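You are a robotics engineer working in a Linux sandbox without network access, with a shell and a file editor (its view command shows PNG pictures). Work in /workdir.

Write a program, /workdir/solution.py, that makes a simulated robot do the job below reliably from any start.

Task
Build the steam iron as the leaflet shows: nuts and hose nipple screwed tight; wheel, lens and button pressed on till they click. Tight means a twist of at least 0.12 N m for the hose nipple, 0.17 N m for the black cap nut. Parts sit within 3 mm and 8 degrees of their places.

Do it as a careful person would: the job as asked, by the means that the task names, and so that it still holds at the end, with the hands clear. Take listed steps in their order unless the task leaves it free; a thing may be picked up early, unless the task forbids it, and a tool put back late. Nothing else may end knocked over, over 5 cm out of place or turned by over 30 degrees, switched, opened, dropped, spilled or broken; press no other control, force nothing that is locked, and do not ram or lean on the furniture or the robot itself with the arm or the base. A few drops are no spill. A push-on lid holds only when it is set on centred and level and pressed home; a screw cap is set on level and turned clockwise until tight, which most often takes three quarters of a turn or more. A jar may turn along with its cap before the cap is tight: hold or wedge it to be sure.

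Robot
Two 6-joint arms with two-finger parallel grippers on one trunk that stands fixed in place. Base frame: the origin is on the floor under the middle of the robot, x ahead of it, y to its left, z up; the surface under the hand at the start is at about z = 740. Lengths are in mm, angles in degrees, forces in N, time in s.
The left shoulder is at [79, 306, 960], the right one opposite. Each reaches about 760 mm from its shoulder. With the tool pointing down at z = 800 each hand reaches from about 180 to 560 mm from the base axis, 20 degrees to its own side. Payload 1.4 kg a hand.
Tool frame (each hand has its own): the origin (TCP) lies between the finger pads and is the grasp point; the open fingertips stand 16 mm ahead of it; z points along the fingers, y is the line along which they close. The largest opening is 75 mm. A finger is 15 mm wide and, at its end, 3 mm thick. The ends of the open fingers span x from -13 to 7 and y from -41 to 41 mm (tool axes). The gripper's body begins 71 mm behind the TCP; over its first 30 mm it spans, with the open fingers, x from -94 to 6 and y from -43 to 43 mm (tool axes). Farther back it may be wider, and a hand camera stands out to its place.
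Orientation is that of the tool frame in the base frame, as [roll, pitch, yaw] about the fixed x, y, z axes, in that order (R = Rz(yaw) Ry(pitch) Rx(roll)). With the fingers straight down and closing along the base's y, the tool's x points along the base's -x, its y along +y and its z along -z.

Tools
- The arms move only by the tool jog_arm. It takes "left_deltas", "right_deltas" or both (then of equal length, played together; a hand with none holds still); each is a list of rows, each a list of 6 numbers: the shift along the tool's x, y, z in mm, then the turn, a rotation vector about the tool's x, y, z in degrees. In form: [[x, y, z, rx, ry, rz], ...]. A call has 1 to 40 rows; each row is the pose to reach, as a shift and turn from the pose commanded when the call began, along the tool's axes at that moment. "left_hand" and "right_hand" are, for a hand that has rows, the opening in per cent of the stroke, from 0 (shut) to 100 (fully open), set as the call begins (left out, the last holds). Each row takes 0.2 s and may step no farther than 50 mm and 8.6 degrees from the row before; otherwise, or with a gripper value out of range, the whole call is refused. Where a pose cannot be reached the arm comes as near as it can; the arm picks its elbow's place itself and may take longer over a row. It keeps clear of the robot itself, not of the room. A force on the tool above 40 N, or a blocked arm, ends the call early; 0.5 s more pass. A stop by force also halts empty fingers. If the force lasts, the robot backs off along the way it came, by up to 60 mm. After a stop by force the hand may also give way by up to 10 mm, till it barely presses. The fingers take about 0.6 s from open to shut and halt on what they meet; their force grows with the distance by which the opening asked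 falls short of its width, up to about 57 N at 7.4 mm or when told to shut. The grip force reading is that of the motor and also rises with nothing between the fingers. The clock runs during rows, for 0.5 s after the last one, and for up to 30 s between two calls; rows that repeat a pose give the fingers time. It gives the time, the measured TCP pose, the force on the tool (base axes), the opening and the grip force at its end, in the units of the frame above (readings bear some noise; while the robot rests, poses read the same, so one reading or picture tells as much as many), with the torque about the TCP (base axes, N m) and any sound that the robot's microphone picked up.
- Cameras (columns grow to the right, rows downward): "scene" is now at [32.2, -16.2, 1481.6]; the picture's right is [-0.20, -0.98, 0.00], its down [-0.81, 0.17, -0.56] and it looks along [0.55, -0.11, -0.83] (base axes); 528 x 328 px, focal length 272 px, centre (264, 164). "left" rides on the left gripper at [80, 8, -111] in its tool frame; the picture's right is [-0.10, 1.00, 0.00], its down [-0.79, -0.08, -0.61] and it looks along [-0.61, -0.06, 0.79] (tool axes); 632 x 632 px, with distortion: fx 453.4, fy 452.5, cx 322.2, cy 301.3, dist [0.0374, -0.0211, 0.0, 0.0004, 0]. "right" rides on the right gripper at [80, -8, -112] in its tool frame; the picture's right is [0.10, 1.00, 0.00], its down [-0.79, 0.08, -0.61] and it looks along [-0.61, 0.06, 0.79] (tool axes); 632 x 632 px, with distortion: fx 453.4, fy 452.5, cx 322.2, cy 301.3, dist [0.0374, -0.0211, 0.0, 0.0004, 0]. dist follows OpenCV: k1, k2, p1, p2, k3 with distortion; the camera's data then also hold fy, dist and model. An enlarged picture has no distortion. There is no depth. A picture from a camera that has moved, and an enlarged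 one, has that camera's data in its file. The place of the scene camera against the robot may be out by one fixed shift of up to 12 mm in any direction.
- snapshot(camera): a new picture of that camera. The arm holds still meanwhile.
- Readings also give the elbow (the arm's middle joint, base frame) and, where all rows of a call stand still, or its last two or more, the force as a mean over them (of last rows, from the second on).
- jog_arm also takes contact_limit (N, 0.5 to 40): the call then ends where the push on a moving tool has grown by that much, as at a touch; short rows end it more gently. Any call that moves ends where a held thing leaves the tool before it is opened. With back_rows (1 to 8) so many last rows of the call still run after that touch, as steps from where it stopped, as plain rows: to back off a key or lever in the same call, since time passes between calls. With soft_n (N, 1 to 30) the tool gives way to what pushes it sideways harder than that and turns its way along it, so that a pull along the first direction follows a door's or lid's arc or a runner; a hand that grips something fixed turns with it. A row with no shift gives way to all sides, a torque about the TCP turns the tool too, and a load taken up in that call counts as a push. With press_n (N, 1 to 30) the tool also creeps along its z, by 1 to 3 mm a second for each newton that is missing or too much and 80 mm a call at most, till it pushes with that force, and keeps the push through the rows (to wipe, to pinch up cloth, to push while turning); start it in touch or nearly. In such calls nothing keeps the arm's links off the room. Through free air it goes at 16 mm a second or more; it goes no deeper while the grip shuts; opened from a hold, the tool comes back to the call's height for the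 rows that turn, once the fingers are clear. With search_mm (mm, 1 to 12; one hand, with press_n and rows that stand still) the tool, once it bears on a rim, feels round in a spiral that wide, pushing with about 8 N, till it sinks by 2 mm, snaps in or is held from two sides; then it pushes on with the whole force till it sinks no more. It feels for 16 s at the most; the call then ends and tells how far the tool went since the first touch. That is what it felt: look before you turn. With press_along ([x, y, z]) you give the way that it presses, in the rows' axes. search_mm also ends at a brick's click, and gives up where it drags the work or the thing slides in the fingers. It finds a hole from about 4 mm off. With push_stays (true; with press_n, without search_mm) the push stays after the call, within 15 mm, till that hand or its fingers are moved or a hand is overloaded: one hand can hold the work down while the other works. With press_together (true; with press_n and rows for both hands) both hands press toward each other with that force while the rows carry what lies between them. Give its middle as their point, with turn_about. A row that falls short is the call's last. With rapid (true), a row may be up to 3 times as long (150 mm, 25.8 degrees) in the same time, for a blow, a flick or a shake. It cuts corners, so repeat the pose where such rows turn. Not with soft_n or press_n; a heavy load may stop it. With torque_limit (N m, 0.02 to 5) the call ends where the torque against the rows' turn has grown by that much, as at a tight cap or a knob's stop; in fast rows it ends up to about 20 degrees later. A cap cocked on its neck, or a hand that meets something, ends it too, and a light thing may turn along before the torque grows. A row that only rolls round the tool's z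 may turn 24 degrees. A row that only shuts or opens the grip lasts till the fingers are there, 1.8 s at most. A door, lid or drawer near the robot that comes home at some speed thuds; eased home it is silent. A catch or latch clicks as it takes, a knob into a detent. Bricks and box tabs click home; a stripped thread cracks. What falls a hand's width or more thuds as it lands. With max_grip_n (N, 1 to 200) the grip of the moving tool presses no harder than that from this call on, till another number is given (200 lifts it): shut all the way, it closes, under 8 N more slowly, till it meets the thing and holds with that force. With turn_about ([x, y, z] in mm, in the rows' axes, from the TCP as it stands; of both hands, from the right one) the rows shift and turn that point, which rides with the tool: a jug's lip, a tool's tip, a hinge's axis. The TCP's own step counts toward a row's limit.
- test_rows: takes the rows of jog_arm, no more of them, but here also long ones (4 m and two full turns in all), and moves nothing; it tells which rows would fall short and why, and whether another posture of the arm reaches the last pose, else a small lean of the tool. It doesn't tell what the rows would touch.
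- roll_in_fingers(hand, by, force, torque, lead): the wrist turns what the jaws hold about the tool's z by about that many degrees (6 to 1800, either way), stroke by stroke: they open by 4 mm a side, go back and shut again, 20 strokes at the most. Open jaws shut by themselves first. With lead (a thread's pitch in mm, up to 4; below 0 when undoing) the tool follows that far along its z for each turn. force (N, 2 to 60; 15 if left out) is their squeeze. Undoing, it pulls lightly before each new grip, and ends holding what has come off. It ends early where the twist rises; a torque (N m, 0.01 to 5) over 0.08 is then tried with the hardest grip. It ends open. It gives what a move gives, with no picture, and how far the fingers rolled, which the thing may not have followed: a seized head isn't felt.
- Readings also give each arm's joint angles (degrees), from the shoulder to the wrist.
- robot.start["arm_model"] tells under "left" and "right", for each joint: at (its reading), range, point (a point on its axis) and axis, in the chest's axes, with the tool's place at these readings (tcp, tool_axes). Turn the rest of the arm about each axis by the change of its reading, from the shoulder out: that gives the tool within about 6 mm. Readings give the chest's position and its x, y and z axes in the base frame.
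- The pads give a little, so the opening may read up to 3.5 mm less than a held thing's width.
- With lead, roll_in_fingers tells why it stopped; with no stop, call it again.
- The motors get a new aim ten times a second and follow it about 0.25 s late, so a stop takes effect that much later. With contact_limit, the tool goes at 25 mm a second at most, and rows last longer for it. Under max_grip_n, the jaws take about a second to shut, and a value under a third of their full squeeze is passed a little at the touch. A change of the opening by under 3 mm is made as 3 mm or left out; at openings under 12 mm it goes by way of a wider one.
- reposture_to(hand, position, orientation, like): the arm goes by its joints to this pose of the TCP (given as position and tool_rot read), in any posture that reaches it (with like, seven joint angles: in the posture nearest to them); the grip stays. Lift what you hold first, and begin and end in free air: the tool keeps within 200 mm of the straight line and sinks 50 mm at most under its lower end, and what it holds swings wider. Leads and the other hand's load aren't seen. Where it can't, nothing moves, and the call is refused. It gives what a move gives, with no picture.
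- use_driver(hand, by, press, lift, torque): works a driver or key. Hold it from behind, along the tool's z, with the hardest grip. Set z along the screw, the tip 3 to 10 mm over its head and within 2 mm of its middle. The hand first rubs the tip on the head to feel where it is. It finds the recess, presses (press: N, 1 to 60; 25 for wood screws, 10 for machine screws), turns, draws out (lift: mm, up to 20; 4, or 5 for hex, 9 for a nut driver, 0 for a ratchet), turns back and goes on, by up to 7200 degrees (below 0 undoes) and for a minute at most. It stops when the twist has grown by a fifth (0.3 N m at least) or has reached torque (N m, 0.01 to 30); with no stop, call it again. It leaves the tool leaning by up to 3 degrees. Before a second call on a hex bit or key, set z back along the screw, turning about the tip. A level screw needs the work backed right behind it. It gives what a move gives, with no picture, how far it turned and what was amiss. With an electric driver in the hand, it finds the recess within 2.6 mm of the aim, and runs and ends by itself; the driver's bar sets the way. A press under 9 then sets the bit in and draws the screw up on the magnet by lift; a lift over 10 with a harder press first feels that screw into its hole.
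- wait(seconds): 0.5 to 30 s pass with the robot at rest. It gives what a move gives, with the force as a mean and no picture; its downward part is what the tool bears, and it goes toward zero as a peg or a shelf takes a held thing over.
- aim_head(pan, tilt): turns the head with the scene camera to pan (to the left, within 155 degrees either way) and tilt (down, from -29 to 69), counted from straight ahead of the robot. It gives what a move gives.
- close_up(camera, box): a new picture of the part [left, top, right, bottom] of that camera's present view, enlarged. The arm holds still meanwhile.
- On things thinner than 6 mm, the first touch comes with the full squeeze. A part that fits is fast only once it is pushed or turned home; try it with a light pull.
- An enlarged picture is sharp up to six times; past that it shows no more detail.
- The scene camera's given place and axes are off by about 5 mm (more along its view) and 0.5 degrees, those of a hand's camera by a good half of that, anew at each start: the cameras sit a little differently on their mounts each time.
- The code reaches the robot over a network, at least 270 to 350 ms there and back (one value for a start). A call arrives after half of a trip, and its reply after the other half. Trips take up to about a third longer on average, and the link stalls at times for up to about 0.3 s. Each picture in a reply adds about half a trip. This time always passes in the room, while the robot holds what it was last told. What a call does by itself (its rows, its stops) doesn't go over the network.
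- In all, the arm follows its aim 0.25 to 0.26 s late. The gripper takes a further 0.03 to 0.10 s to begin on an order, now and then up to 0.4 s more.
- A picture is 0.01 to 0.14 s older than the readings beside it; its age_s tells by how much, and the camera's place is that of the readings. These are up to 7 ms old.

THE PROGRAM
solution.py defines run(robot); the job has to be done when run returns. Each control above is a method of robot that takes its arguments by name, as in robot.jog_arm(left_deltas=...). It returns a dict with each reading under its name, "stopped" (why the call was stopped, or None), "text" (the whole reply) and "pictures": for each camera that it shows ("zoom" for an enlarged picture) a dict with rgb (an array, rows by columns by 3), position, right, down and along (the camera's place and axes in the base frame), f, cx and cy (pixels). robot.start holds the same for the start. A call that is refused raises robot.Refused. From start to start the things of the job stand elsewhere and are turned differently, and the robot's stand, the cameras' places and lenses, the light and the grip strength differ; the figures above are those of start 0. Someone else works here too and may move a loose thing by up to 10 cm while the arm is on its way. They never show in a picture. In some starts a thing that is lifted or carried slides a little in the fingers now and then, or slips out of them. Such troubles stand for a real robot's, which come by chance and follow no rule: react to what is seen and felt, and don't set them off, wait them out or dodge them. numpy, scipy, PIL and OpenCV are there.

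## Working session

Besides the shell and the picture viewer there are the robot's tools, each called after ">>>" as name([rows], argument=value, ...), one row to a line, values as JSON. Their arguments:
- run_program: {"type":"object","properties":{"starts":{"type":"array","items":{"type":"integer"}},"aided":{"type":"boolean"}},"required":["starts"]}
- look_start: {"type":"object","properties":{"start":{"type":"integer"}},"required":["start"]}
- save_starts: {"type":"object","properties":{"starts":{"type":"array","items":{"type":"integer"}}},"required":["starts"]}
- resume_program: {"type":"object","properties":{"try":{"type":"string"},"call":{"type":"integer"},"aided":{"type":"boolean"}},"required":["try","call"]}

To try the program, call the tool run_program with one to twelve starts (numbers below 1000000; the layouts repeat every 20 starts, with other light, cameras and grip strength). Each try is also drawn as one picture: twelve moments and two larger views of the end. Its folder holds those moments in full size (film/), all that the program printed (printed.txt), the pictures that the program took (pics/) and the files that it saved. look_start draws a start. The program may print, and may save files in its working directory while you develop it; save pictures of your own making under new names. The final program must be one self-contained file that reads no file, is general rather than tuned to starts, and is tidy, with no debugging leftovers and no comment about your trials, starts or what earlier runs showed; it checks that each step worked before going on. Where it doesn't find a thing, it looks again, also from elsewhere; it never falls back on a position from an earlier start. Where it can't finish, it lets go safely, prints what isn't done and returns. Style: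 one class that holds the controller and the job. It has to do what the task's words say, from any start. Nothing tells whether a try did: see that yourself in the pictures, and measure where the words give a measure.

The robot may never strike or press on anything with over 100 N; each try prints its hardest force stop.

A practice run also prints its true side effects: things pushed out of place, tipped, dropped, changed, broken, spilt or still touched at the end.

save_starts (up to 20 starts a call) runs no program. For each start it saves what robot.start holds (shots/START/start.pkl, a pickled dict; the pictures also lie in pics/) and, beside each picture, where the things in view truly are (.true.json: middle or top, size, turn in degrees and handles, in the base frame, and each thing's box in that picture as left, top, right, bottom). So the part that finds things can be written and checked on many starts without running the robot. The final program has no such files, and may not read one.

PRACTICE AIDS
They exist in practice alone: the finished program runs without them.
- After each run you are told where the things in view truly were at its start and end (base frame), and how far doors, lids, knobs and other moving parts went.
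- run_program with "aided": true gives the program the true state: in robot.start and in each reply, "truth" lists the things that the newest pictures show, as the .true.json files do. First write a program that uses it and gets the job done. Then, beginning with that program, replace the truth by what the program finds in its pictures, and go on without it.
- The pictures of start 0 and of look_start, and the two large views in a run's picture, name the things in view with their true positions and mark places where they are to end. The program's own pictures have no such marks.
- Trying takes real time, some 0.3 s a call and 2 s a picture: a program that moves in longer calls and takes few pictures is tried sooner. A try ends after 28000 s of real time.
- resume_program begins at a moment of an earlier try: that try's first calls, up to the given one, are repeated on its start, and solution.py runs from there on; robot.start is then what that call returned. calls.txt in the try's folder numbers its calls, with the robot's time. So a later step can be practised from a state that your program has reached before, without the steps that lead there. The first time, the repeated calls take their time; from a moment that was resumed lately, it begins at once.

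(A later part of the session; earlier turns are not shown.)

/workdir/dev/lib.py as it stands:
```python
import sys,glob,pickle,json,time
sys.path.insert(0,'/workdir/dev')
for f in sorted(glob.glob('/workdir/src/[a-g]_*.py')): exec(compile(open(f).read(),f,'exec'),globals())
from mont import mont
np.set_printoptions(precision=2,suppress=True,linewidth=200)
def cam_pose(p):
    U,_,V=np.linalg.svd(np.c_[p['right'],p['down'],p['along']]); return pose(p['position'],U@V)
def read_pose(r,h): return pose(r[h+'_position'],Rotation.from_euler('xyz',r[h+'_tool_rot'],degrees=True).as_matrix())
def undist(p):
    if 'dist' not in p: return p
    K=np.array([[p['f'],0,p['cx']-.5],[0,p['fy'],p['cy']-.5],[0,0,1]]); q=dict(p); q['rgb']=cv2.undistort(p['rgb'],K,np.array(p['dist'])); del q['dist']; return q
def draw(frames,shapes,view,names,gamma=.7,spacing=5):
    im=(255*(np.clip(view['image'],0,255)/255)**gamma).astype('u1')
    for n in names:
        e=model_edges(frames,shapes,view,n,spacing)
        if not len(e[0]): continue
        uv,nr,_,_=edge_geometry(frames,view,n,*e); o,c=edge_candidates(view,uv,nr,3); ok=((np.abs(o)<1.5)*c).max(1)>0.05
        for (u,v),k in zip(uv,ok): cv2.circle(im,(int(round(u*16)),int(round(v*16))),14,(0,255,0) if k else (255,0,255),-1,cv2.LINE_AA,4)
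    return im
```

```bash
cd /workdir && sed -n 420,900p src/h_robot.py
```

```text
        grips, widths, costs, _ = holds(kind_of(name))
        tools, world, fixtures = self.where(name) @ spins(kind_of(name)) @ grips[:, None], self.world(), self.world(self.shapes)
        efforts = {hand: self.effort(hand, tools) + self.effort(hand, lifted(tools, 12)) for hand in SIDE}
        room = np.full(tools.shape[:2], np.inf)
        for k in zip(*np.nonzero(np.isfinite(np.minimum(*efforts.values())))):
            room[k] = costs[k[0]] + crowding(tools[k], opening_for(widths[k[0]], 5.5), world, TABLE)
            room[k] += crowding(tools[k], widths[k[0]], fixtures, TABLE) if np.isfinite(room[k]) else 0
        return {hand: room + efforts[hand] for hand in SIDE}

    def puttings(self, index, irons):
        """By hand, pose of the iron, hold and spin: the cost of putting a step's part on."""
        tools, costs, _ = seatings(index)
        able = np.isfinite(costs)
        low = irons[:, None] @ tools[able]
        high = lifted(low, CLEAR - STEPS[index][1][2])
        body = (low[..., 0, :] @ np.c_[cuboid((-94, 108), (-40, 40), (-110,)), np.ones(4)].T).min(-1)
        result = {hand: np.full((len(irons), *costs.shape), np.inf) for hand in SIDE}
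        for hand in SIDE:
            result[hand][:, able] = np.where(body > 180, costs[able], np.inf) + self.effort(hand, low) + self.effort(hand, high)
        return result

    def choose_station(self):
        """The place of the iron at which the remaining steps are done with the least strain."""
        now, world = self.where(IRON), self.world(self.assembly())
        places = [self.edge @ level((x, y - self.edge[1, 3], 0), np.radians(yaw))
                  for x in range(55, 240, 20) for y in range(-240, 241, 20) for yaw in range(-180, 180, 15)]
        places = np.array([now] + [T for T in places if apply(inverse(self.edge) @ T, SHAPES[IRON]['skin'])[:, 0].min() > -8
                                   and clearance(SHAPES[IRON], T, world, 15) >= 15])
        total = np.array([0] + [2 + 0.3 * abs(wrap(yaw_of(T) - yaw_of(now))) for T in places[1:]])
        for index in range(self.done, len(STEPS)):
            kind, putting = STEPS[index][0], self.puttings(index, places)
            ways = [8 + (holds(kind)[2] + putting[hand].min(2)).min(1) for hand in SIDE]
            for name in [name for name in self.loose() if kind_of(name) == kind][:1]:
                ways += [(taking.min(1) + putting[hand].min(2)).min(1) for hand, taking in self.takings(name).items()]
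            total += np.min(ways, 0).clip(None, 60)
            if kind in TIGHT:
                total += 20 / (0.3 + np.max([(putting[hand][:, 0] < 4).sum(1) for hand in SIDE], 0))
        self.log('station cost', total[0], total.min())  #dev
        return places[total.argmin()]

    def choose_way(self, name):
        """The cost, hand, hold and spin for taking a part straight to its seat."""
        taking, putting = self.takings(name), self.puttings(self.done, self.where(IRON)[None])
        totals = {hand: taking[hand] + putting[hand][0].min(1)[:, None] for hand in SIDE}
        return min((total.min(), hand, *np.unravel_index(total.argmin(), total.shape)) for hand, total in totals.items())

    def choose_stop(self, name, taking):
        """The cost, hand, hold and place for setting a part down on the bare table, on its way to its seat."""
        kind, shape, now = kind_of(name), self.shapes[name], self.where(name)
        grips, widths, costs, _ = holds(kind)
        world, putting = self.world([name]), self.puttings(self.done, self.where(IRON)[None])
        places = [level((x, y, self.floor((x, y, 0))), yaw) for x in range(240, 620, 30) for y in range(-630, 631, 30)
                  for yaw in np.radians(range(0, 360, 20) if kind in LONG else [0])]
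        places = np.array([T for T in places if lies_on(self.bare, apply(T, shape['skin'][::5])) and clearance(shape, T, world, 22) >= 22])
        places = places.reshape(-1, 1, 4, 4) @ spins(kind)
        tools = places[:, None] @ grips[:, None]
        efforts = {hand: self.effort(hand, tools) + self.effort(hand, lifted(tools, 50)) for hand in SIDE}
        onward = np.min([(efforts[hand].min(2) + costs + putting[hand][0].min(1)).min(1) for hand in SIDE], 0)
        onward += np.linalg.norm(places[:, 0, :2, 3] - now[:2, 3], axis=1) / 300
        best = (np.inf,)
        for hand in SIDE:
            totals = onward[:, None, None] + taking[hand][:, None] + efforts[hand]
            for place, hold, spin in zip(*np.unravel_index(np.argsort(totals, None)[:300], totals.shape)):
                if totals[place, hold, spin] < best[0]:
                    room = crowding(tools[place, hold, spin], opening_for(widths[hold], 5.5), world, TABLE)
                    best = min(best, (totals[place, hold, spin] + room, hand, hold, places[place, spin]), key=lambda way: way[0])
        return best

    # ------------------------------------------------------------------------- carrying

    def take(self, hand, name, hold, spin):
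        """Grips a part that stands on the table or in a tray."""
        kind = kind_of(name)
        grip, width = holds(kind)[0][hold], holds(kind)[1][hold]
        self.frames[name] = (None, self.where(name) @ spins(kind)[spin])
        rise = self.shapes[name]['skin'][:, 2].max() + 22 - grip[2, 3]

        def above():
            T, G = self.where(name) @ grip, self.error_slopes(hand)[:3]
            return self.aloft(hand, T, T[2, 3] + rise + min(3 * np.sqrt(np.trace(G @ self.error_doubt[hand] @ G.T)), 60))

        self.travel(hand, above(), opening_for(width, 5.5))
        for _ in range(3):
            self.find(hand, [name], self.where(name)[:3, 3] if kind == 'washer' else None)
            if span(gap(self.tool(hand), above())) < 16:
                break
            self.move(hand, above())
        goal, floor = self.where(name) @ grip, self.floor(self.where(name)[:3, 3])
        goal = lifted(goal, max(floor - 0.5 - apply(goal, gripper_shape(0)['skin'][:8])[:, 2].min(), 0))
        path = [self.aloft(hand, goal, z) for z in goal[2, 3] + np.linspace(rise, 0, 12)]
        self.move(hand, path[0], speed=14.0)
        self.settle(hand, path[0], 2.5, PAD)
        self.follow(hand, path, speed=14.0)
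        self.settle(hand, goal, 1.4, PAD)
        if self.tool(hand)[2, 3] > goal[2, 3] + 4:
            raise RuntimeError('the fingers did not get down to the %s' % kind)
        self.set_fingers(hand, 0)
        if not max(width - 4, 1.5) < self.width(hand) < width + 2.5:
            raise RuntimeError('the %s was missed' % kind)
        self.hold, self.unladen[hand] = hold, (self.friction[hand].copy(), self.friction_doubt[hand].copy())
        self.friction_doubt[hand][1:5, 1, 1] += np.radians(0.7) ** 2 * (kind in LONG)
        slid = (inverse(self.where(name) @ grip) @ self.tool(hand))[:3, 3] * [1, 0, 1]
        self.add(name, hand, inverse(grip @ pose(slid)), carried_doubt(grip, spread(1.5, 0.3, 1.5, 0.8, 3, 0.8)))

    def set_down(self, hand, name, place):
        """Lowers a held part to a place on the table, and lets go of it."""
        self.move(hand, self.aloft(hand, lifted(place, -2) @ inverse(self.frames[name][1]), 0), speed=6.0, learn=False)
        self.open_fingers(hand, opening_for(self.width(hand), 12 if name == IRON else 6))
        self.add(name, None, place, spread(6, 6, 0, 0, 0, 5 * (kind_of(name) in LONG)))
        self.rise(hand, place[2, 3] + self.shapes[name]['skin'][:, 2].max() + 40)

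    def stop_over(self, hand, name, place):
        """Carries a held part to a place on the table."""
        self.travel(hand, lifted(place, 35) @ inverse(self.frames[name][1]))
        self.look(hand, [name])
        self.settle(hand, lifted(place, 35) @ inverse(self.frames[name][1]), 4.0, PAD)
        self.set_down(hand, name, place)
        self.find(hand, [name])

    def fetch(self, name):
        """Takes a part up, by way of a stop on the table if that spares the arms much strain."""
        for stops in range(3):
            cost, hand, hold, spin = self.choose_way(name)
            self.log('way', name, cost, hand, hold, spin)  #dev
            if cost > 9 and stops < 2:
                taking = self.takings(name)
                detour = self.choose_stop(name, {hand: taking[hand].min(1) for hand in SIDE})
                self.log('stop', *detour[:3], detour[-1][:2, 3] if len(detour) > 1 else '')  #dev
                if detour[0] + 4 < cost:
                    _, hand, hold, place = detour
                    self.take(hand, name, hold, taking[hand][hold].argmin())
                    self.stop_over(hand, name, place)
                    continue
            if np.isfinite(cost):
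                return self.take(hand, name, hold, spin)
        raise RuntimeError('the %s cannot be brought to its seat' % kind_of(name))

    def shift_iron(self):
        """Takes the iron by a stud to where it is built best, in as many goes as the arms need."""
        goal, (grips, _, _, firm) = self.choose_station(), holds(IRON)
        for _ in range(5):
            now = self.where(IRON)
            if span(gap(now, goal)) < 18:
                return
            taking, world, ways = self.takings(IRON), self.world(self.assembly()), [(np.inf,)]
            swing = wrap(yaw_of(goal) - yaw_of(now))
            for share, turning in itertools.product((1, 0.75, 0.5, 0.3), (swing, swing - np.copysign(2 * np.pi, swing))):
                path = np.array([level(now[:3, 3] + s * (goal - now)[:3, 3], yaw_of(now) + s * turning)
                                 for s in np.linspace(0, share, 25)])
                if clearance(SHAPES[IRON], path[-1], world, 8) < 8:
                    continue
                for lift, hand in itertools.product((3, 30, 75), SIDE):
                    if min(clearance(SHAPES[IRON], lifted(T, max(lift - 15, 0)), world, 8) for T in path[2:]) >= 8:
                        costs = taking[hand][:, 0] + self.effort(hand, lifted(path, lift)[:, None] @ grips).max(0)
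                        costs[(firm & (self.done < 7)) != (lift > 3)] = np.inf
                        ways.append((costs.min() + 14 * (1 - share) + abs(turning) + lift / 25, hand, costs.argmin(), lift, path))
            way = min(ways, key=lambda way: way[0])
            self.log('shift', *way[:4])  #dev
            if not np.isfinite(way[0]):
                return
            _, hand, hold, lift, path = way
            self.take(hand, IRON, hold, 0)
            tools = lifted(path @ grips[hold], lift)
            self.move(hand, tools[0], speed=14.0)
            self.settle(hand, tools[0], 4.0, PAD)
            self.follow(hand, tools, speed=25.0 if lift > 3 else 10.0)
            self.set_down(hand, IRON, path[-1])
            if not self.look(hand, [IRON]):
                self.survey()

    # ------------------------------------------------------------------------- putting together

    def seat(self):
        """This step's seat on the iron, shifted with the part that guides it."""
        kind, seat, entry, _ = STEPS[self.done]
        for name in self.assembly():
            if kind_of(name) == GUIDES.get(kind):
                T = self.frames[name][1]
                return np.r_[apply(T, (*seat[:2], entry - T[2, 3]))[:2], seat[2]]
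        return np.array(seat, float)

    def height(self, name):
        """How high the foot of a part is above this step's seat; of a long one, at its higher end."""
        ends = spots((-STUD_X, STUD_X) if kind_of(name) in LONG else (0,), (0,), 0)
        parent, T = self.frames[name]
        if parent in SIDE:
            T = inverse(self.where(IRON)) @ self.tool(parent) @ T
        return apply(T, ends)[:, 2].max() - STEPS[self.done][1][2]

    def mount(self, hand, name):
        """Brings a held part over its seat, lines it up by sight and puts it on."""
        kind, seat, entry, ending = STEPS[self.done]
        costs = self.puttings(self.done, self.where(IRON)[None])[hand][0, self.hold]
        spin, long, way_in = costs.argmin(), kind in LONG, entry - seat[2]
        if not np.isfinite(costs[spin]):
            raise RuntimeError('the seat of the %s is out of reach' % kind)

        def at(height, shift=(0, 0)):
            return self.where(IRON) @ pose(self.seat() + (*shift, height)) @ spins(kind)[spin] @ inverse(self.frames[name][1])

        def mouth():
            return apply(self.frames[name][1], (0, 0, STUD_TOP - entry if kind == 'cover' else 0))

        def watch():
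            self.find(hand, [name] if kind in ASIDE else [IRON, name], apply(self.tool(hand), mouth()), 1.8 if long else 3.0)

        def gone_in():
            watch()
            self.log('entered', kind, way_in - self.height(name), gap(at(depth), self.tool(hand)))  #dev
            if way_in - self.height(name) > (4.5 if ending == 'slide' else 2.5):
                return True
            self.relax(hand)
            return self.snapped

        top, aside = CLEAR - seat[2], ASIDE.get(kind, 0)
        self.travel(hand, min(at(top, (0, aside)), at(top, (0, -aside)), key=lambda T: self.effort(hand, T)))
        self.find(hand, [IRON, name])
        self.move(hand, at(top), speed=25.0)
        if top > way_in + 30:
            self.settle(hand, at(top), 2.5, mouth(), long)
        depth, self.snapped = max(way_in - 12, -2), False
        for attempt, shift in enumerate(TRIALS):
            self.move(hand, swung(hand, at(way_in, shift), 6), speed=14.0)
            for tolerance in (1.2, 0.55, 0.55, 0.7, 0.9)[attempt > 0:]:
                self.settle(hand, swung(hand, at(way_in, shift), 6), tolerance, mouth(), long, True)
                watch()
                miss = np.linalg.norm(self.miss(hand, swung(hand, at(way_in, shift), 6), mouth(), long, True)[0])
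                self.log('hover', kind, miss)  #dev
                if miss < min(tolerance + 0.25, 0.8):
                    break
            start = self.tool(hand)
            arc = [swung(hand, start, rise) for rise in np.linspace(0, at(way_in - 2)[2, 3] - start[2, 3], 4)]
            self.follow(hand, arc + line(arc[-1], at(depth)), speed=3.0, learn=False)
            if gone_in():
                break
            if attempt % 3 == 2 or ending == 'push':
                self.push(hand, 8, search_mm=4)
                self.move(hand, at(depth), speed=3.0, learn=False)
                if gone_in():
                    break
        else:
            raise RuntimeError('the %s did not go on' % kind)
        if ending == 'slide':
            drop = seatings(self.done)[2][self.hold, spin]
            self.move(hand, at(drop - 1), speed=5.0, learn=False, contact_limit=22)
            if self.height(name) > drop + 6:
                raise RuntimeError('the %s did not slide down' % kind)
        elif ending != 'lay':
            self.push(hand, {'snap': 10 if self.snapped else 24, 'push': 16, 'screw': 4}[ending])
        self.log('seated', kind, self.height(name), self.snapped)  #dev
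        place = pose(self.seat() + UP * (ending == 'screw') * self.height(name)) @ spins(kind)[spin]
        self.forget(name)
        self.add(name, IRON, place, spread(0.5, 0.5, 1.2, 0.2, 0.2, 0.6 * long))
        self.open_fingers(hand, opening_for(self.width(hand) + 1, 3.5))

    def sweep(self, hand, name, point, width):
        """The longest clockwise run of yaws at which an upright tool fits about a point of a part on the iron."""
        centre, world = apply(self.where(name), point), self.world([name])
        yaws = bearing(hand, centre) + np.radians(np.arange(120, -121, -7.5))
        tools = np.array([tool_pose(centre, yaw) for yaw in yaws])
        return yaws[longest_run([effort < 2.5 and effort + crowding(T, width, world, TABLE) < 3.5
                                 for T, effort in zip(tools, self.effort(hand, tools))])]

    def come_to(self, name, point, width):
        """Brings the fingers of the hand that can turn most about a point of a part there; gives it and its yaws."""
        sweeps = {hand: self.sweep(hand, name, point, width) for hand in SIDE}
        hand = max(SIDE, key=lambda hand: len(sweeps[hand]) * (1 if hand in self.parked else 1.4))
        if not len(sweeps[hand]):
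            raise RuntimeError('the %s cannot be reached on the iron' % kind_of(name))

        def goal(height):
            T = tool_pose(apply(self.where(name), point), np.median(sweeps[hand]))
            return self.aloft(hand, T, T[2, 3] + height)

        if np.linalg.norm(gap(self.tool(hand), goal(0))[:3]) > 6 or lean_of(self.tool(hand)) < np.radians(175):
            self.travel(hand, goal(TABLE + CLEAR + 25 - goal(0)[2, 3]), width)
            for height in (25, 0):
                self.find(hand, [IRON])
                self.move(hand, goal(height), speed=14.0)
                self.settle(hand, goal(height), 1.2, PAD)
        return hand, sweeps[hand]

    def tighten(self, name):
        """Turns a part clockwise till it resists with more than the twist that is asked, also in a new grip."""
        kind = kind_of(name)
        point, width = holds(kind)[0][0][:3, 3], holds(kind)[1][0]
        hand, yaws = self.come_to(name, point, opening_for(width, 4))
        if len(yaws) < 5:
            raise RuntimeError('there is no room to turn the %s' % kind)

        def tools():
            return np.array([tool_pose(apply(self.where(name), point), yaw) for yaw in yaws])

        squeeze, resisted = 5.5, False
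        for _ in range(450 // len(yaws)):
            here = np.argmin([span(gap(self.tool(hand), T)) for T in tools()])
            back = paced(hand, self.aim(hand, [self.tool(hand), *tools()[here::-1]]), 46.0, 3.0)
            self.drive(hand, [self.angles[hand]] * 4 + back, opening_for(width, 4))
            self.doubts[IRON] = self.doubts[IRON] + spread(1, 1, 0, 0, 0, 1)
            self.doubts[name] = self.doubts[name] + spread(0, 0, 0.6, 0, 0, 0)
            self.find(hand, [IRON, name])
            self.settle(hand, tools()[0], 1.2, PAD)
            self.set_fingers(hand, width - squeeze)
            goals, twists = self.aim(hand, lifted(tools(), -2)), []
            for stage in np.split(goals, range(4, len(goals) - 2, 6)):
                reply = self.drive(hand, list(stage), learn=False)
                if reply['stopped'] or self.width(hand) < width - 3:
                    raise RuntimeError('the fingers lost the %s' % kind)
                twists.append(reply[hand + '_ft_torque'][2] - WRIST_DRAG)
                if twists[-1] > TIGHT[kind]:
                    break
            self.log('stroke', kind, 7.5 * len(yaws), 'h', self.height(name), np.array(twists) + WRIST_DRAG, 'lag', np.degrees(stage[-1] - self.angles[hand])[5], 'w', self.width(hand), reply[hand + '_gripper_force'])  #dev
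            if resisted and twists[0] > TIGHT[kind]:
                self.open_fingers(hand, opening_for(width, 4))
                return hand
            resisted = twists[-1] > TIGHT[kind]
            if np.median(twists) > 0.03:
                squeeze = 9.0
        raise RuntimeError('the %s did not get tight' % kind)

    def tamp(self, name):
        """Presses on a part with the tips of the shut fingers."""
        point = (24 * (kind_of(name) in LONG), 0, self.shapes[name]['skin'][:, 2].max() + 20)
        hand, _ = self.come_to(name, point, 0)
        self.push(hand, 30 if STEPS[self.done][3] == 'snap' else 15)
        return hand

    def inspect(self, hand, name):
        """Draws back and looks at a part on its seat, from a second place if need be."""
        self.rise(hand, TABLE + CLEAR + 20)
        T = self.tool(hand)
        for back in (0, 50):
            if back:
                self.move(hand, self.aloft(hand, pose(-back * unit(T[:3, 0] * [1, 1, 0])) @ T, T[2, 3] + 20))
            self.doubts[name] = self.doubts[name] + spread(0, 0, 1, 0, 0, 0)
            if self.look(hand, [IRON, name], self.where(name)[:3, 3], 1.8 if kind_of(name) in LONG else 3.0):
                self.log('check', name, self.height(name), self.frames[name][1][:2, 3] - STEPS[self.done][1][:2], self.snapped)  #dev
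                return
        if self.look(hand, [IRON]):
            self.forget(name)
        raise RuntimeError('the %s is not seen on its seat' % kind_of(name))

    def do_step(self):
        """Does what is still to be done for the present step, and checks it."""
        kind, seat, _, ending = STEPS[self.done]
        if self.done == 0 and not any(map(self.carried, SIDE)) or not self.seat_in_reach():
            self.shift_iron()
        name = self.part_for(self.done)
        if self.frames[name][0] is None:
            self.fetch(name)
        hand = self.frames[name][0]
        if hand in SIDE:
            self.mount(hand, name)
        elif ending != 'screw':
            hand = self.tamp(name)
        if ending == 'screw':
            hand = self.tighten(name)
        for remedy in (None, self.tamp, self.tamp):
            hand = remedy(name) if remedy else hand
            self.inspect(hand, name)
            if self.height(name) < 3.5 and (self.snapped or ending != 'snap'):
                T = self.frames[name][1]
                place = level(seat + np.r_[(T[:2, 3] - seat[:2]).clip(-1.5, 1.5), 0], yaw_of(T))
                return self.add(name, IRON, place, spread(0.7, 0.7, 0.3, 0.1, 0.1, 0.5 * (kind in LONG)))
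        raise RuntimeError('the %s is not home' % kind)

    def seat_in_reach(self):
        putting = self.puttings(self.done, self.where(IRON)[None])
        return any(map(self.carried, SIDE)) or np.isfinite(list(putting.values())).any()

    # ------------------------------------------------------------------------- the job

    def free_hands(self):
        """Opens the hands that hold no loose part, and sets the iron down if it is held."""
        for hand in SIDE:
            for name in self.carried(hand):
                self.frames[hand] = (None, self.tool(hand))
                if name == IRON:
                    self.set_down(hand, IRON, level([*self.where(IRON)[:2, 3], TABLE], yaw_of(self.where(IRON))))
                elif self.width(hand) < 2:
                    self.forget(name)
            if hand not in self.parked and not self.carried(hand):
                self.open_fingers(hand, opening_for(self.width(hand), 4))

    def put_aside(self):
        """Sets what is held down on the table."""
        for hand in SIDE:
            for name in self.carried(hand):
                taking = {other: np.full(len(holds(kind_of(name))[0]), np.inf) for other in SIDE}
                taking[hand][self.hold] = 0
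                way = self.choose_stop(name, taking)
                if np.isfinite(way[0]):
                    self.stop_over(hand, name, way[-1])

    def build(self):
        """Goes through the steps; after a setback it takes stock anew and tries again."""
        setbacks = 0
        self.prepare()
        while self.done < len(STEPS) and setbacks < 7:
            try:
                if setbacks or IRON not in self.shapes:
                    self.free_hands()
                    if setbacks in (3, 5):
                        self.doubt_readings()
                    self.survey()
                    if setbacks and setbacks % 2 == 0:
                        self.put_aside()
                self.begin()  #dev
                self.do_step()
                self.done, setbacks = self.done + 1, 0
            except (RuntimeError, self.robot.Refused) as trouble:
                print('Setback:', trouble)
                self.log('SETBACK', self.done, trouble)  #dev
                setbacks += 1
        for action in (self.free_hands, self.put_aside, *(functools.partial(self.park, hand) for hand in sorted(set(SIDE) - self.parked))):
            with contextlib.suppress(RuntimeError, self.robot.Refused):
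                action()
        left = [step[0] for step in STEPS[self.done:]]
        print('Not done: ' + ', '.join(left) if left else 'The iron is built.')

    def prepare(self):
        for hand in SIDE:
            self.find_mount(hand)


def run(robot):
    IronBuilder(robot).build()
```

```bash
cd /workdir; for s in 0 2 3 5 7 12 13 16 18 19 24 30; do echo "== $s"; grep -n SETBACK runs/016_start$s/log.txt | cut -c1-150; done
```

```text
== 0
139: 265.5 c136 SETBACK 2 the fuse is not seen where it was
244: 453.5 c248 SETBACK 3 the thermostat is not seen on its seat
398: 724.6 c408 SETBACK 6 the cover was missed
== 2
112: 210.8 c108 SETBACK 1 the soleplate or the plate is not seen where it was
172: 296.0 c165 SETBACK 2 the fuse is not seen where it was
591:1090.4 c569 SETBACK 11 the soleplate or the post is not seen where it was
== 3
44:  75.6 c36 SETBACK 0 the soleplate was missed
104: 196.2 c90 SETBACK 0 the soleplate was missed
144: 264.4 c122 SETBACK 0 the fingers did not get down to the element
184: 332.2 c155 SETBACK 0 the element was missed
531: 912.1 c495 SETBACK 1 the fingers did not get down to the plate
558: 939.8 c514 SETBACK 1 the plate is not seen where it was
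582: 954.7 c529 SETBACK 1 the plate is not seen where it was
606: 970.5 c545 SETBACK 1 the plate is not seen where it was
631: 989.3 c561 SETBACK 1 the plate is not seen where it was
655:1006.4 c577 SETBACK 1 the plate is not seen where it was
693:1066.4 c610 SETBACK 1 the plate was missed
== 5
686:1233.0 c678 SETBACK 13 the washer is not seen on its seat
693:1245.8 c698 SETBACK 13 the washer cannot be reached on the iron
698:1260.5 c715 SETBACK 13 the washer cannot be reached on the iron
703:1275.6 c732 SETBACK 13 the washer cannot be reached on the iron
708:1290.1 c749 SETBACK 13 the washer cannot be reached on the iron
713:1304.2 c766 SETBACK 13 the washer cannot be reached on the iron
718:1318.2 c783 SETBACK 13 the washer cannot be reached on the iron
== 7
81: 161.5 c76 SETBACK 1 the left arm was stopped: stopped in row 18 (left hand): the held thing left the tool; the commanded pose is now the measured 
367: 678.4 c353 SETBACK 6 the cover is not seen where it was
383: 706.1 c366 SETBACK 6 the soleplate or the cover is not seen where it was
538: 985.0 c518 SETBACK 6 the cover is not seen where it was
554:1013.7 c531 SETBACK 6 the soleplate or the cover is not seen where it was
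834:1511.3 c809 SETBACK 6 the cover is not seen where it was
845:1525.0 c820 SETBACK 6 the seat of the cover is out of reach
879:1592.5 c849 SETBACK 6 the soleplate or the cover is not seen where it was
== 12
154: 272.7 c145 SETBACK 3 the thermostat is not seen where it was
325: 579.2 c308 SETBACK 7 the soleplate or the wheel is not seen where it was
== 13
34:  58.7 c27 SETBACK 0 the fingers did not get down to the soleplate
256: 462.1 c232 SETBACK 3 the soleplate or the thermostat is not seen where it was
274: 484.0 c245 SETBACK 3 the soleplate or the thermostat is not seen where it was
386: 694.2 c353 SETBACK 6 the right arm was stopped: stopped in row 7 (right hand): the held thing left the tool; the commanded pose is now the measur
522: 912.9 c490 SETBACK 6 the cover did not go on
620:1074.5 c586 SETBACK 6 the right arm was stopped: stopped in row 10 (right hand): the force on the tool changed by as much as was asked; the comman
623:1083.8 c597 SETBACK 6 the iron was not found
625:1091.1 c607 SETBACK 6 the iron was not found
627:1098.4 c617 SETBACK 6 the iron was not found
629:1105.5 c627 SETBACK 6 the iron was not found
== 16
81: 174.4 c76 SETBACK 0 the seat of the element is out of reach
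97: 182.9 c87 SETBACK 0 the seat of the element is out of reach
== 18
161: 296.4 c155 SETBACK 4 the spacer is not seen where it was
== 19
45:  84.7 c38 SETBACK 0 the element is not seen where it was
445: 768.3 c428 SETBACK 7 the wheel did not go on
448: 777.6 c439 SETBACK 7 the iron was not found
450: 785.0 c449 SETBACK 7 the iron was not found
452: 792.4 c459 SETBACK 7 the iron was not found
454: 799.9 c469 SETBACK 7 the iron was not found
456: 807.4 c479 SETBACK 7 the iron was not found
458: 814.8 c489 SETBACK 7 the iron was not found
== 24
== 30
234: 455.6 c225 SETBACK 6 the soleplate or the cover is not seen where it was
```

```bash
cd /workdir && cat dev/show.py dev/replay.py dev/stats.py dev/offline.py; ls dev
```

```text
# show.py out_scale cols run:look ...   -> /tmp/a.png
import sys,glob,cv2; sys.path.insert(0,'/workdir/dev')
from mont import mont
scale,cols=float(sys.argv[1]),int(sys.argv[2]); ims=[]; lab=[]
for a in sys.argv[3:]:
    run,s,ks=a.split(':')
    for k in ks.split(','):
        ims.append(cv2.imread(f'/workdir/runs/{int(run):03d}_start{s}/look{int(k):03d}.jpg')[...,::-1]); lab.append(f'{s}:{k}')
mont(ims,cols,'/tmp/a.png',scale,lab)
from lib import *
def load(run,s,k):
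    d=f'/workdir/runs/{int(run):03d}_start{s}'; L=pickle.load(open(f'{d}/look{int(k):03d}.pkl','rb'))
    files=[f for f in sorted(glob.glob(d+'/pics/*.png'),key=lambda f:int(f.split('/')[-1].split('_')[0])) if not f.split('/')[-1].startswith('000_')]
    V=[make_view(dict(src,rgb=cv2.imread(files[src['index']])[...,::-1]),fr) for src,fr in L['views']]
    shapes={n:SHAPES[kind_of(n)] for n in L['names']}; shapes[L['hand']]=gripper_shape(round(L['width']))
    return dict(L,V=V,shapes=shapes,sights=[(V[i],n) for i,n in L['sights']],searches=[(V[i],n) for i,n in L['searches']])
def refit(L): return fit(L['frames'],L['shapes'],L['sights'],L['free'],L['searches'])
def tile(L,frames): 
    ims=[draw(frames,L['shapes'],v,[n for w,n in L['sights'] if w is v]) for v in L['V']]
    return np.hstack([np.pad(i,((0,max(632-i.shape[0],0)),(0,0),(0,0)))[:632] for i in ims])
def deg(g): return np.r_[g[:3],np.degrees(g[3:])]
if __name__=='__main__':
    ims=[];lab=[]
    for a in sys.argv[3:]:
        run,s,ks=a.split(':')
        for k in ks.split(','):
            L=load(run,s,k); t=time.time(); fr,su,_=refit(L); h=L['hand']
            print(s,k,'%.1fs'%(time.time()-t),deg(gap(L['frames'][h][1],fr[h][1])),' '.join('%s:%.2f/%d'%(n[:4],a,c) for (v,n),(a,c) in zip(L['sights'],su) if c>8))
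            ims.append(tile(L,fr)); lab.append(f'{s}:{k}')
    mont(ims,int(sys.argv[2]),'/tmp/a.png',float(sys.argv[1]),lab)
import sys,glob,re,collections
for run in sys.argv[1:]:
    per=collections.defaultdict(list)
    for f in sorted(glob.glob(f'/workdir/runs/{int(run):03d}_start*/log.txt')):
        s=f.split('start')[1].split('/')[0]; cur=[]; last=None
        for l in open(f):
            w=l.split()
            if len(w)>3 and w[2]=='entered':
                if w[3]!=last and cur: per[last].append(s+':'+','.join(cur)+'!'); cur=[]
                last=w[3]; cur.append('%.0f'%float(w[4]))
            if len(w)>3 and w[2]=='seated' and cur: per[last].append(s+':'+','.join(cur)); cur=[]
        if cur: per[last].append(s+':'+','.join(cur)+'!')
    for k,v in per.items(): print(k,' '.join(v))
# offline planner check on the saved survey maps
import sys,pickle,glob,time; sys.path.insert(0,'/workdir')
import os; os.chdir('/tmp')
import solution as S, numpy as np
class R: pass
def job(s,pics):
    r=R(); r.start=pickle.load(open(f'/workdir/shots/{s}/start.pkl','rb')); j=S.IronBuilder(r)
    j.log=lambda *a:None
    j.table_pictures=lambda:pics
    return j
if __name__=='__main__':
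  for f in sorted(glob.glob('/workdir/runs/007_start*/data.pkl')):
    s=int(f.split('start')[1].split('/')[0]); pics,_=pickle.load(open(f,'rb'))
    if len(sys.argv)>1 and str(s) not in sys.argv[1:]: continue
    j=job(s,[p for k,p in pics.items() if k!='full'])
    t=time.time(); j.survey(); t1=time.time(); T=j.choose_station(); n=j.where('soleplate')
    print(s,len(j.shapes),'edge',j.edge[0,3].round(),n[:2,3].round(),np.degrees(S.yaw_of(n)).round(),'->',T[:2,3].round(),np.degrees(S.yaw_of(T)).round(),'t %.1f %.1f'%(t1-t,time.time()-t1))
    j.frames['soleplate']=(None,T); out=[]
    for i,st in enumerate(S.STEPS):
        j.done=i; name=j.part_for(i); c,h,hold,sp=j.choose_way(name); G=S.holds(st[0])[0][hold]
        word='%s:%.1f%s%d'%(st[0][:4],c,h[0].upper(),round(np.degrees(np.arcsin(G[2,0]))))
        if c>9:
            t=time.time(); tk=j.takings(name); d=j.choose_stop(name,{h:tk[h].min(1) for h in S.SIDE})
            word+='[stop %.1f %s %s %.0fs]'%(d[0],d[1:3],d[3][:2,3].round() if len(d)>1 else '',time.time()-t)
        out.append(word); j.forget(name); j.add(name,'soleplate',S.pose(st[1]),S.spread(1,1,1,1,1,1))
    print('   ',' '.join(out),flush=True)
D.pkl
D2.pkl
cal_elem.py
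cal_finger.py
cal_parts.py
cal_sole.py
calib.py
common.py
dims.py
finger.py
kin.py
lib.py
maps.pkl
mk_maps.py
mont.py
offline.py
play.py
play2.py
play3.py
play4.py
rect.py
replay.py
show.py
stats.py
t_survey.py
```

```bash
cd /workdir && c() { echo "=== $1 @$2"; sed -n "$(( $2 - $3 )),$2p" runs/016_start$1/log.txt | cut -c1-330; }; c 0 139 7; c 0 244 14; c 0 398 10; c 2 112 6; c 2 172 6; c 2 591 6
```

```text
=== 0 @139
 257.7 c134   look 22 1.0s [0.75 0.68] left hand moved [-0.29  0.32  0.71  0.03  0.2   0.07] sole0:0.73/221 cove0:0.74/21 post0:0.76/19 post0:0.66/30 nipp0:0.51/24 wash0:0.40/12 wash0:0.60/16 elem0:0.76/148 plat0:0.67/126 sole1:0.72/386 post1:0.84/13 elem1:0.76/253 plat1:0.67/220 sole2:0.81/439 elem2:0.72/244 plat2:0.68/273
 257.7 c134 check plate 1 1.02 [ 0.41 -0.19] False
 257.7 c134    truth [375.0, -44.0, 811.0] -90.00 element [14.  0.] z[12.0, 37.0] t0 y-91.0 | plate [13.  0.] z[23.0, 31.0] t0 y-90.0
 257.7 c134 way fuse 2 1.35 left 1 15
 265.5 c135    drive left 20 left deg [-0.1, 0.11, 0.28, 0.13, -0.09, -0.05] mm [-3.04 -1.24 -1.76] F [0.1, -1.6, 3.8] w 22.30
 265.5 c136   look 23 0.3s [0.18] left hand moved [-0.2  -1.13  1.03 -0.31 -0.48 -0.2 ] whee0:0.70/102 nut 0:0.72/86 lens0:0.79/63 fuse0:0.18/78
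 265.5 c136   look 24 0.6s [0.19] left hand moved [-0.25 -0.4   0.88 -0.33 -0.43  0.05] whee0:0.70/101 nut 0:0.72/86 lens0:0.79/63 fuse0:0.19/79
 265.5 c136 SETBACK 2 the fuse is not seen where it was
=== 0 @244
 441.8 c234    drive left 6 left deg [0.1, 0.35, -0.06, -0.14, 0.21, -0.03] mm [ 1.06  1.2  -2.19] F [-4.6, 3.8, 4.7] w 7.80
 441.8 c237   look 39 1.0s [0.67 0.71] left hand moved [ 0.14  0.07  0.36 -0.06 -0.2   0.04] sole0:0.71/355 elem0:0.61/345 plat0:0.69/297 cove0:0.64/155 hand0:0.51/21 ther0:0.65/85 fuse0:0.63/58 elem1:0.47/146 plat1:0.72/295 ther1:0.71/132 fuse1:0.76/127 sole2:0.47/199 elem2:0.73/139 plat2:0.50/42
 441.8 c237      load moved [-0.09  0.   -0.05  0.04  0.2   0.  ]
 441.8 c237 entered thermostat 7.28 [ 0.32 -0.26  2.7  -0.01 -0.22  0.1 ]
 441.8 c237 seated thermostat 0.72 False
 445.1 c238    drive left 1 left deg [0.0, -0.0, 0.05, 0.0, 0.0, 0.0] mm [ 0.21  1.27 -0.34] F [-0.9, 1.2, -0.3] w 7.80
 448.7 c240    drive left 7 left deg [-0.0, 0.29, -0.94, 0.78, -0.06, -0.17] mm [ 0.8  -1.7   1.87] F [-0.5, 0.1, -4.8] w 15.80
 448.7 c243   look 40 0.3s [0.77 0.  ] left hand moved [-0.02  0.4  -1.13  0.29  0.21  0.07] sole0:0.62/190 cove0:0.63/177 hand0:0.77/27 sole1:0.81/242 elem1:0.76/188 plat1:0.67/102
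 448.7 c243   look 41 0.7s [0.77 0.  ] left hand moved [-0.05  0.21 -1.28  0.29  0.21  0.12] sole0:0.61/191 cove0:0.64/176 hand0:0.77/27 sole1:0.82/242 elem1:0.76/188 plat1:0.67/102
 453.5 c244    drive left 7 left deg [0.14, -0.1, -0.57, 0.39, 0.14, -0.12] mm [ 0.51 -1.53  3.93] F [-8.3, 8.0, -2.0] w 15.80
 453.5 c247   look 42 0.3s [0.79 0.  ] left hand moved [ 0.04  0.17 -0.48  0.2   0.14  0.12] cove0:0.65/143 sole1:0.81/414 elem1:0.76/198 plat1:0.74/132
 453.5 c247   look 43 0.3s [0.79 0.  ] left hand moved [ 0.04  0.17 -0.48  0.2   0.14  0.12] cove0:0.65/143 sole1:0.82/415 elem1:0.76/198 plat1:0.75/134
 453.5 c248   look 44 0.1s [0.] left hand moved [ 0.16  0.07 -0.44  0.17  0.16  0.19] cove0:0.63/143
 453.5 c248   look 45 0.1s [0.] left hand moved [ 0.16  0.07 -0.44  0.17  0.16  0.19] cove0:0.63/143
 453.5 c248 SETBACK 3 the thermostat is not seen on its seat
=== 0 @398
 707.2 c398    drive right 26 left deg [-0.21, 0.58, -0.32, 0.19, -0.16, -0.15] mm [-2.14 -3.46 -3.95] F [1.4, -1.1, 2.4] w 18.90
 707.2 c399   look 69 0.2s [0.78] right hand moved [-0.28 -0.34 -1.2   1.04 -1.01  0.11] cove0:0.78/402
 709.9 c400    drive right 5 left deg [-0.24, 0.82, -0.02, 1.0, -0.47, 0.06] mm [-6.54  0.18 -9.26] F [-5.6, 2.0, 1.5] w 18.90
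 711.5 c401    drive right 3 left deg [0.0, 0.55, -0.26, 0.55, -0.14, 0.07] mm [-1.52  1.1  -3.98] F [-3.4, 2.1, 2.1] w 18.90
 713.5 c402    drive right 5 left deg [0.0, 0.44, 0.0, -0.0, 0.0, -0.04] mm [-1.   -0.88 -3.96] F [-4.0, 1.2, 2.8] w 18.90
 715.4 c403    drive right 4 left deg [0.0, -0.67, 0.47, 0.05, -0.13, 0.24] mm [0.21 2.31 4.38] F [-5.5, 4.5, 1.3] w 18.90
 717.4 c404    drive right 5 left deg [0.0, -0.27, -0.25, 0.43, 0.0, 0.06] mm [ 0.39 -0.87  3.51] F [4.3, -1.6, -2.9] w 18.90
 719.4 c405    drive right 5 left deg [0.0, -0.34, 0.06, 0.0, 0.0, 0.3] mm [ 0.19 -1.21  2.79] F [-0.6, -0.6, -3.7] w 18.90
 721.4 c406    drive right 5 left deg [0.0, -0.25, -0.24, 0.2, 0.0, 0.06] mm [ 0.15 -1.39  3.52] F [2.3, -0.8, -3.5] w 19.20
 723.4 c407    drive right 5 left deg [0.0, 0.26, -0.81, 0.52, 0.0, 0.0] mm [0.47 0.07 1.04] F [10.1, -5.8, -3.4] w 18.90
 724.6 c408 SETBACK 6 the cover was missed
=== 2 @112
 202.7 c105    drive left 4 left deg [0.05, 0.42, -0.61, 0.51, 0.09, -0.13] mm [ 0.27 -0.94 -0.29] F [1.5, 2.0, 2.9] w 62.60
 210.8 c107    drive left 26 left deg [-0.05, -0.52, -0.61, -0.33, 0.43, 0.11] mm [ 3.71 -2.8   6.07] F [9.0, -3.6, -2.0] w 51.80
 210.8 c108   look 14 0.4s [0.   0.69] left hand moved [ 1.01  1.5   1.51  0.76 -0.15 -0.09] plat0:0.69/260 whee0:0.70/59 lens0:0.69/24 fuse0:0.63/39
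 210.8 c108      load moved [ 0.25  0.27 -0.03  0.16 -0.02  0.19]
 210.8 c108   look 15 0.5s [0.   0.68] left hand moved [ 1.01  1.5   1.51  0.76 -0.15 -0.09] plat0:0.68/260 whee0:0.70/59 lens0:0.69/24 fuse0:0.63/39
 210.8 c108      load moved [ 0.26  0.27 -0.04  0.17 -0.03  0.19]
 210.8 c108 SETBACK 1 the soleplate or the plate is not seen where it was
=== 2 @172
 286.1 c163 check plate 1 2.08 [-0.38  0.28] False
 286.1 c163    truth [352.0, 92.0, 811.0] -104.00 element [14.3  0.5] z[12.0, 37.0] t0 y-104.0 | plate [12.1  1. ] z[23.0, 31.0] t0 y-104.0
 286.1 c163 way fuse 2 0.66 left 0 19
 296.0 c164    drive left 29 left deg [-0.29, 0.06, -0.11, -0.15, 0.5, -0.21] mm [ 1.59 -5.27 -0.06] F [0.0, -0.9, 2.8] w 22.70
 296.0 c165   look 24 0.2s [0.13] left hand moved [ 2.78  2.92 -0.49  0.4  -0.7   0.69] ther0:0.72/60 whee0:0.78/227 fuse0:0.13/71
 296.0 c165   look 25 0.2s [0.14] left hand moved [ 0.57  0.05 -0.53  0.28 -0.79  0.15] ther0:0.72/60 whee0:0.80/227 fuse0:0.14/79
 296.0 c165 SETBACK 2 the fuse is not seen where it was
=== 2 @591
1081.5 c566    drive left 6 left deg [0.09, 0.37, -0.37, 0.38, 0.05, 0.24] mm [ 0.31  1.74 -1.1 ] F [1.2, -0.7, 2.6] w 28.40
1090.4 c568    drive left 32 left deg [0.07, -0.05, 0.33, -0.09, -0.33, 0.05] mm [ 1.32  3.08 -0.86] F [7.5, -7.8, 2.7] w 15.10
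1090.4 c569   look 100 0.7s [0.73 0.49] left hand moved [-0.53 -1.15 -1.91  0.13 -0.09 -0.18] sole0:0.73/41 hand0:0.72/142 post0:0.49/54 cove0:0.74/259 whee0:0.81/87 nipp0:0.61/94
1090.4 c569      load moved [ 2.08  3.78 -2.32  4.99 -2.99  0.05]
1090.4 c569   look 101 0.5s [0.72 0.45] left hand moved [ 0.43 -0.18 -1.95  0.05 -0.05 -0.33] sole0:0.71/34 hand0:0.72/141 post0:0.45/60 cove0:0.74/256 whee0:0.81/87 nipp0:0.61/94
1090.4 c569      load moved [ 1.56  9.66  1.5   9.15 -0.89 -0.07]
1090.4 c569 SETBACK 11 the soleplate or the post is not seen where it was
```

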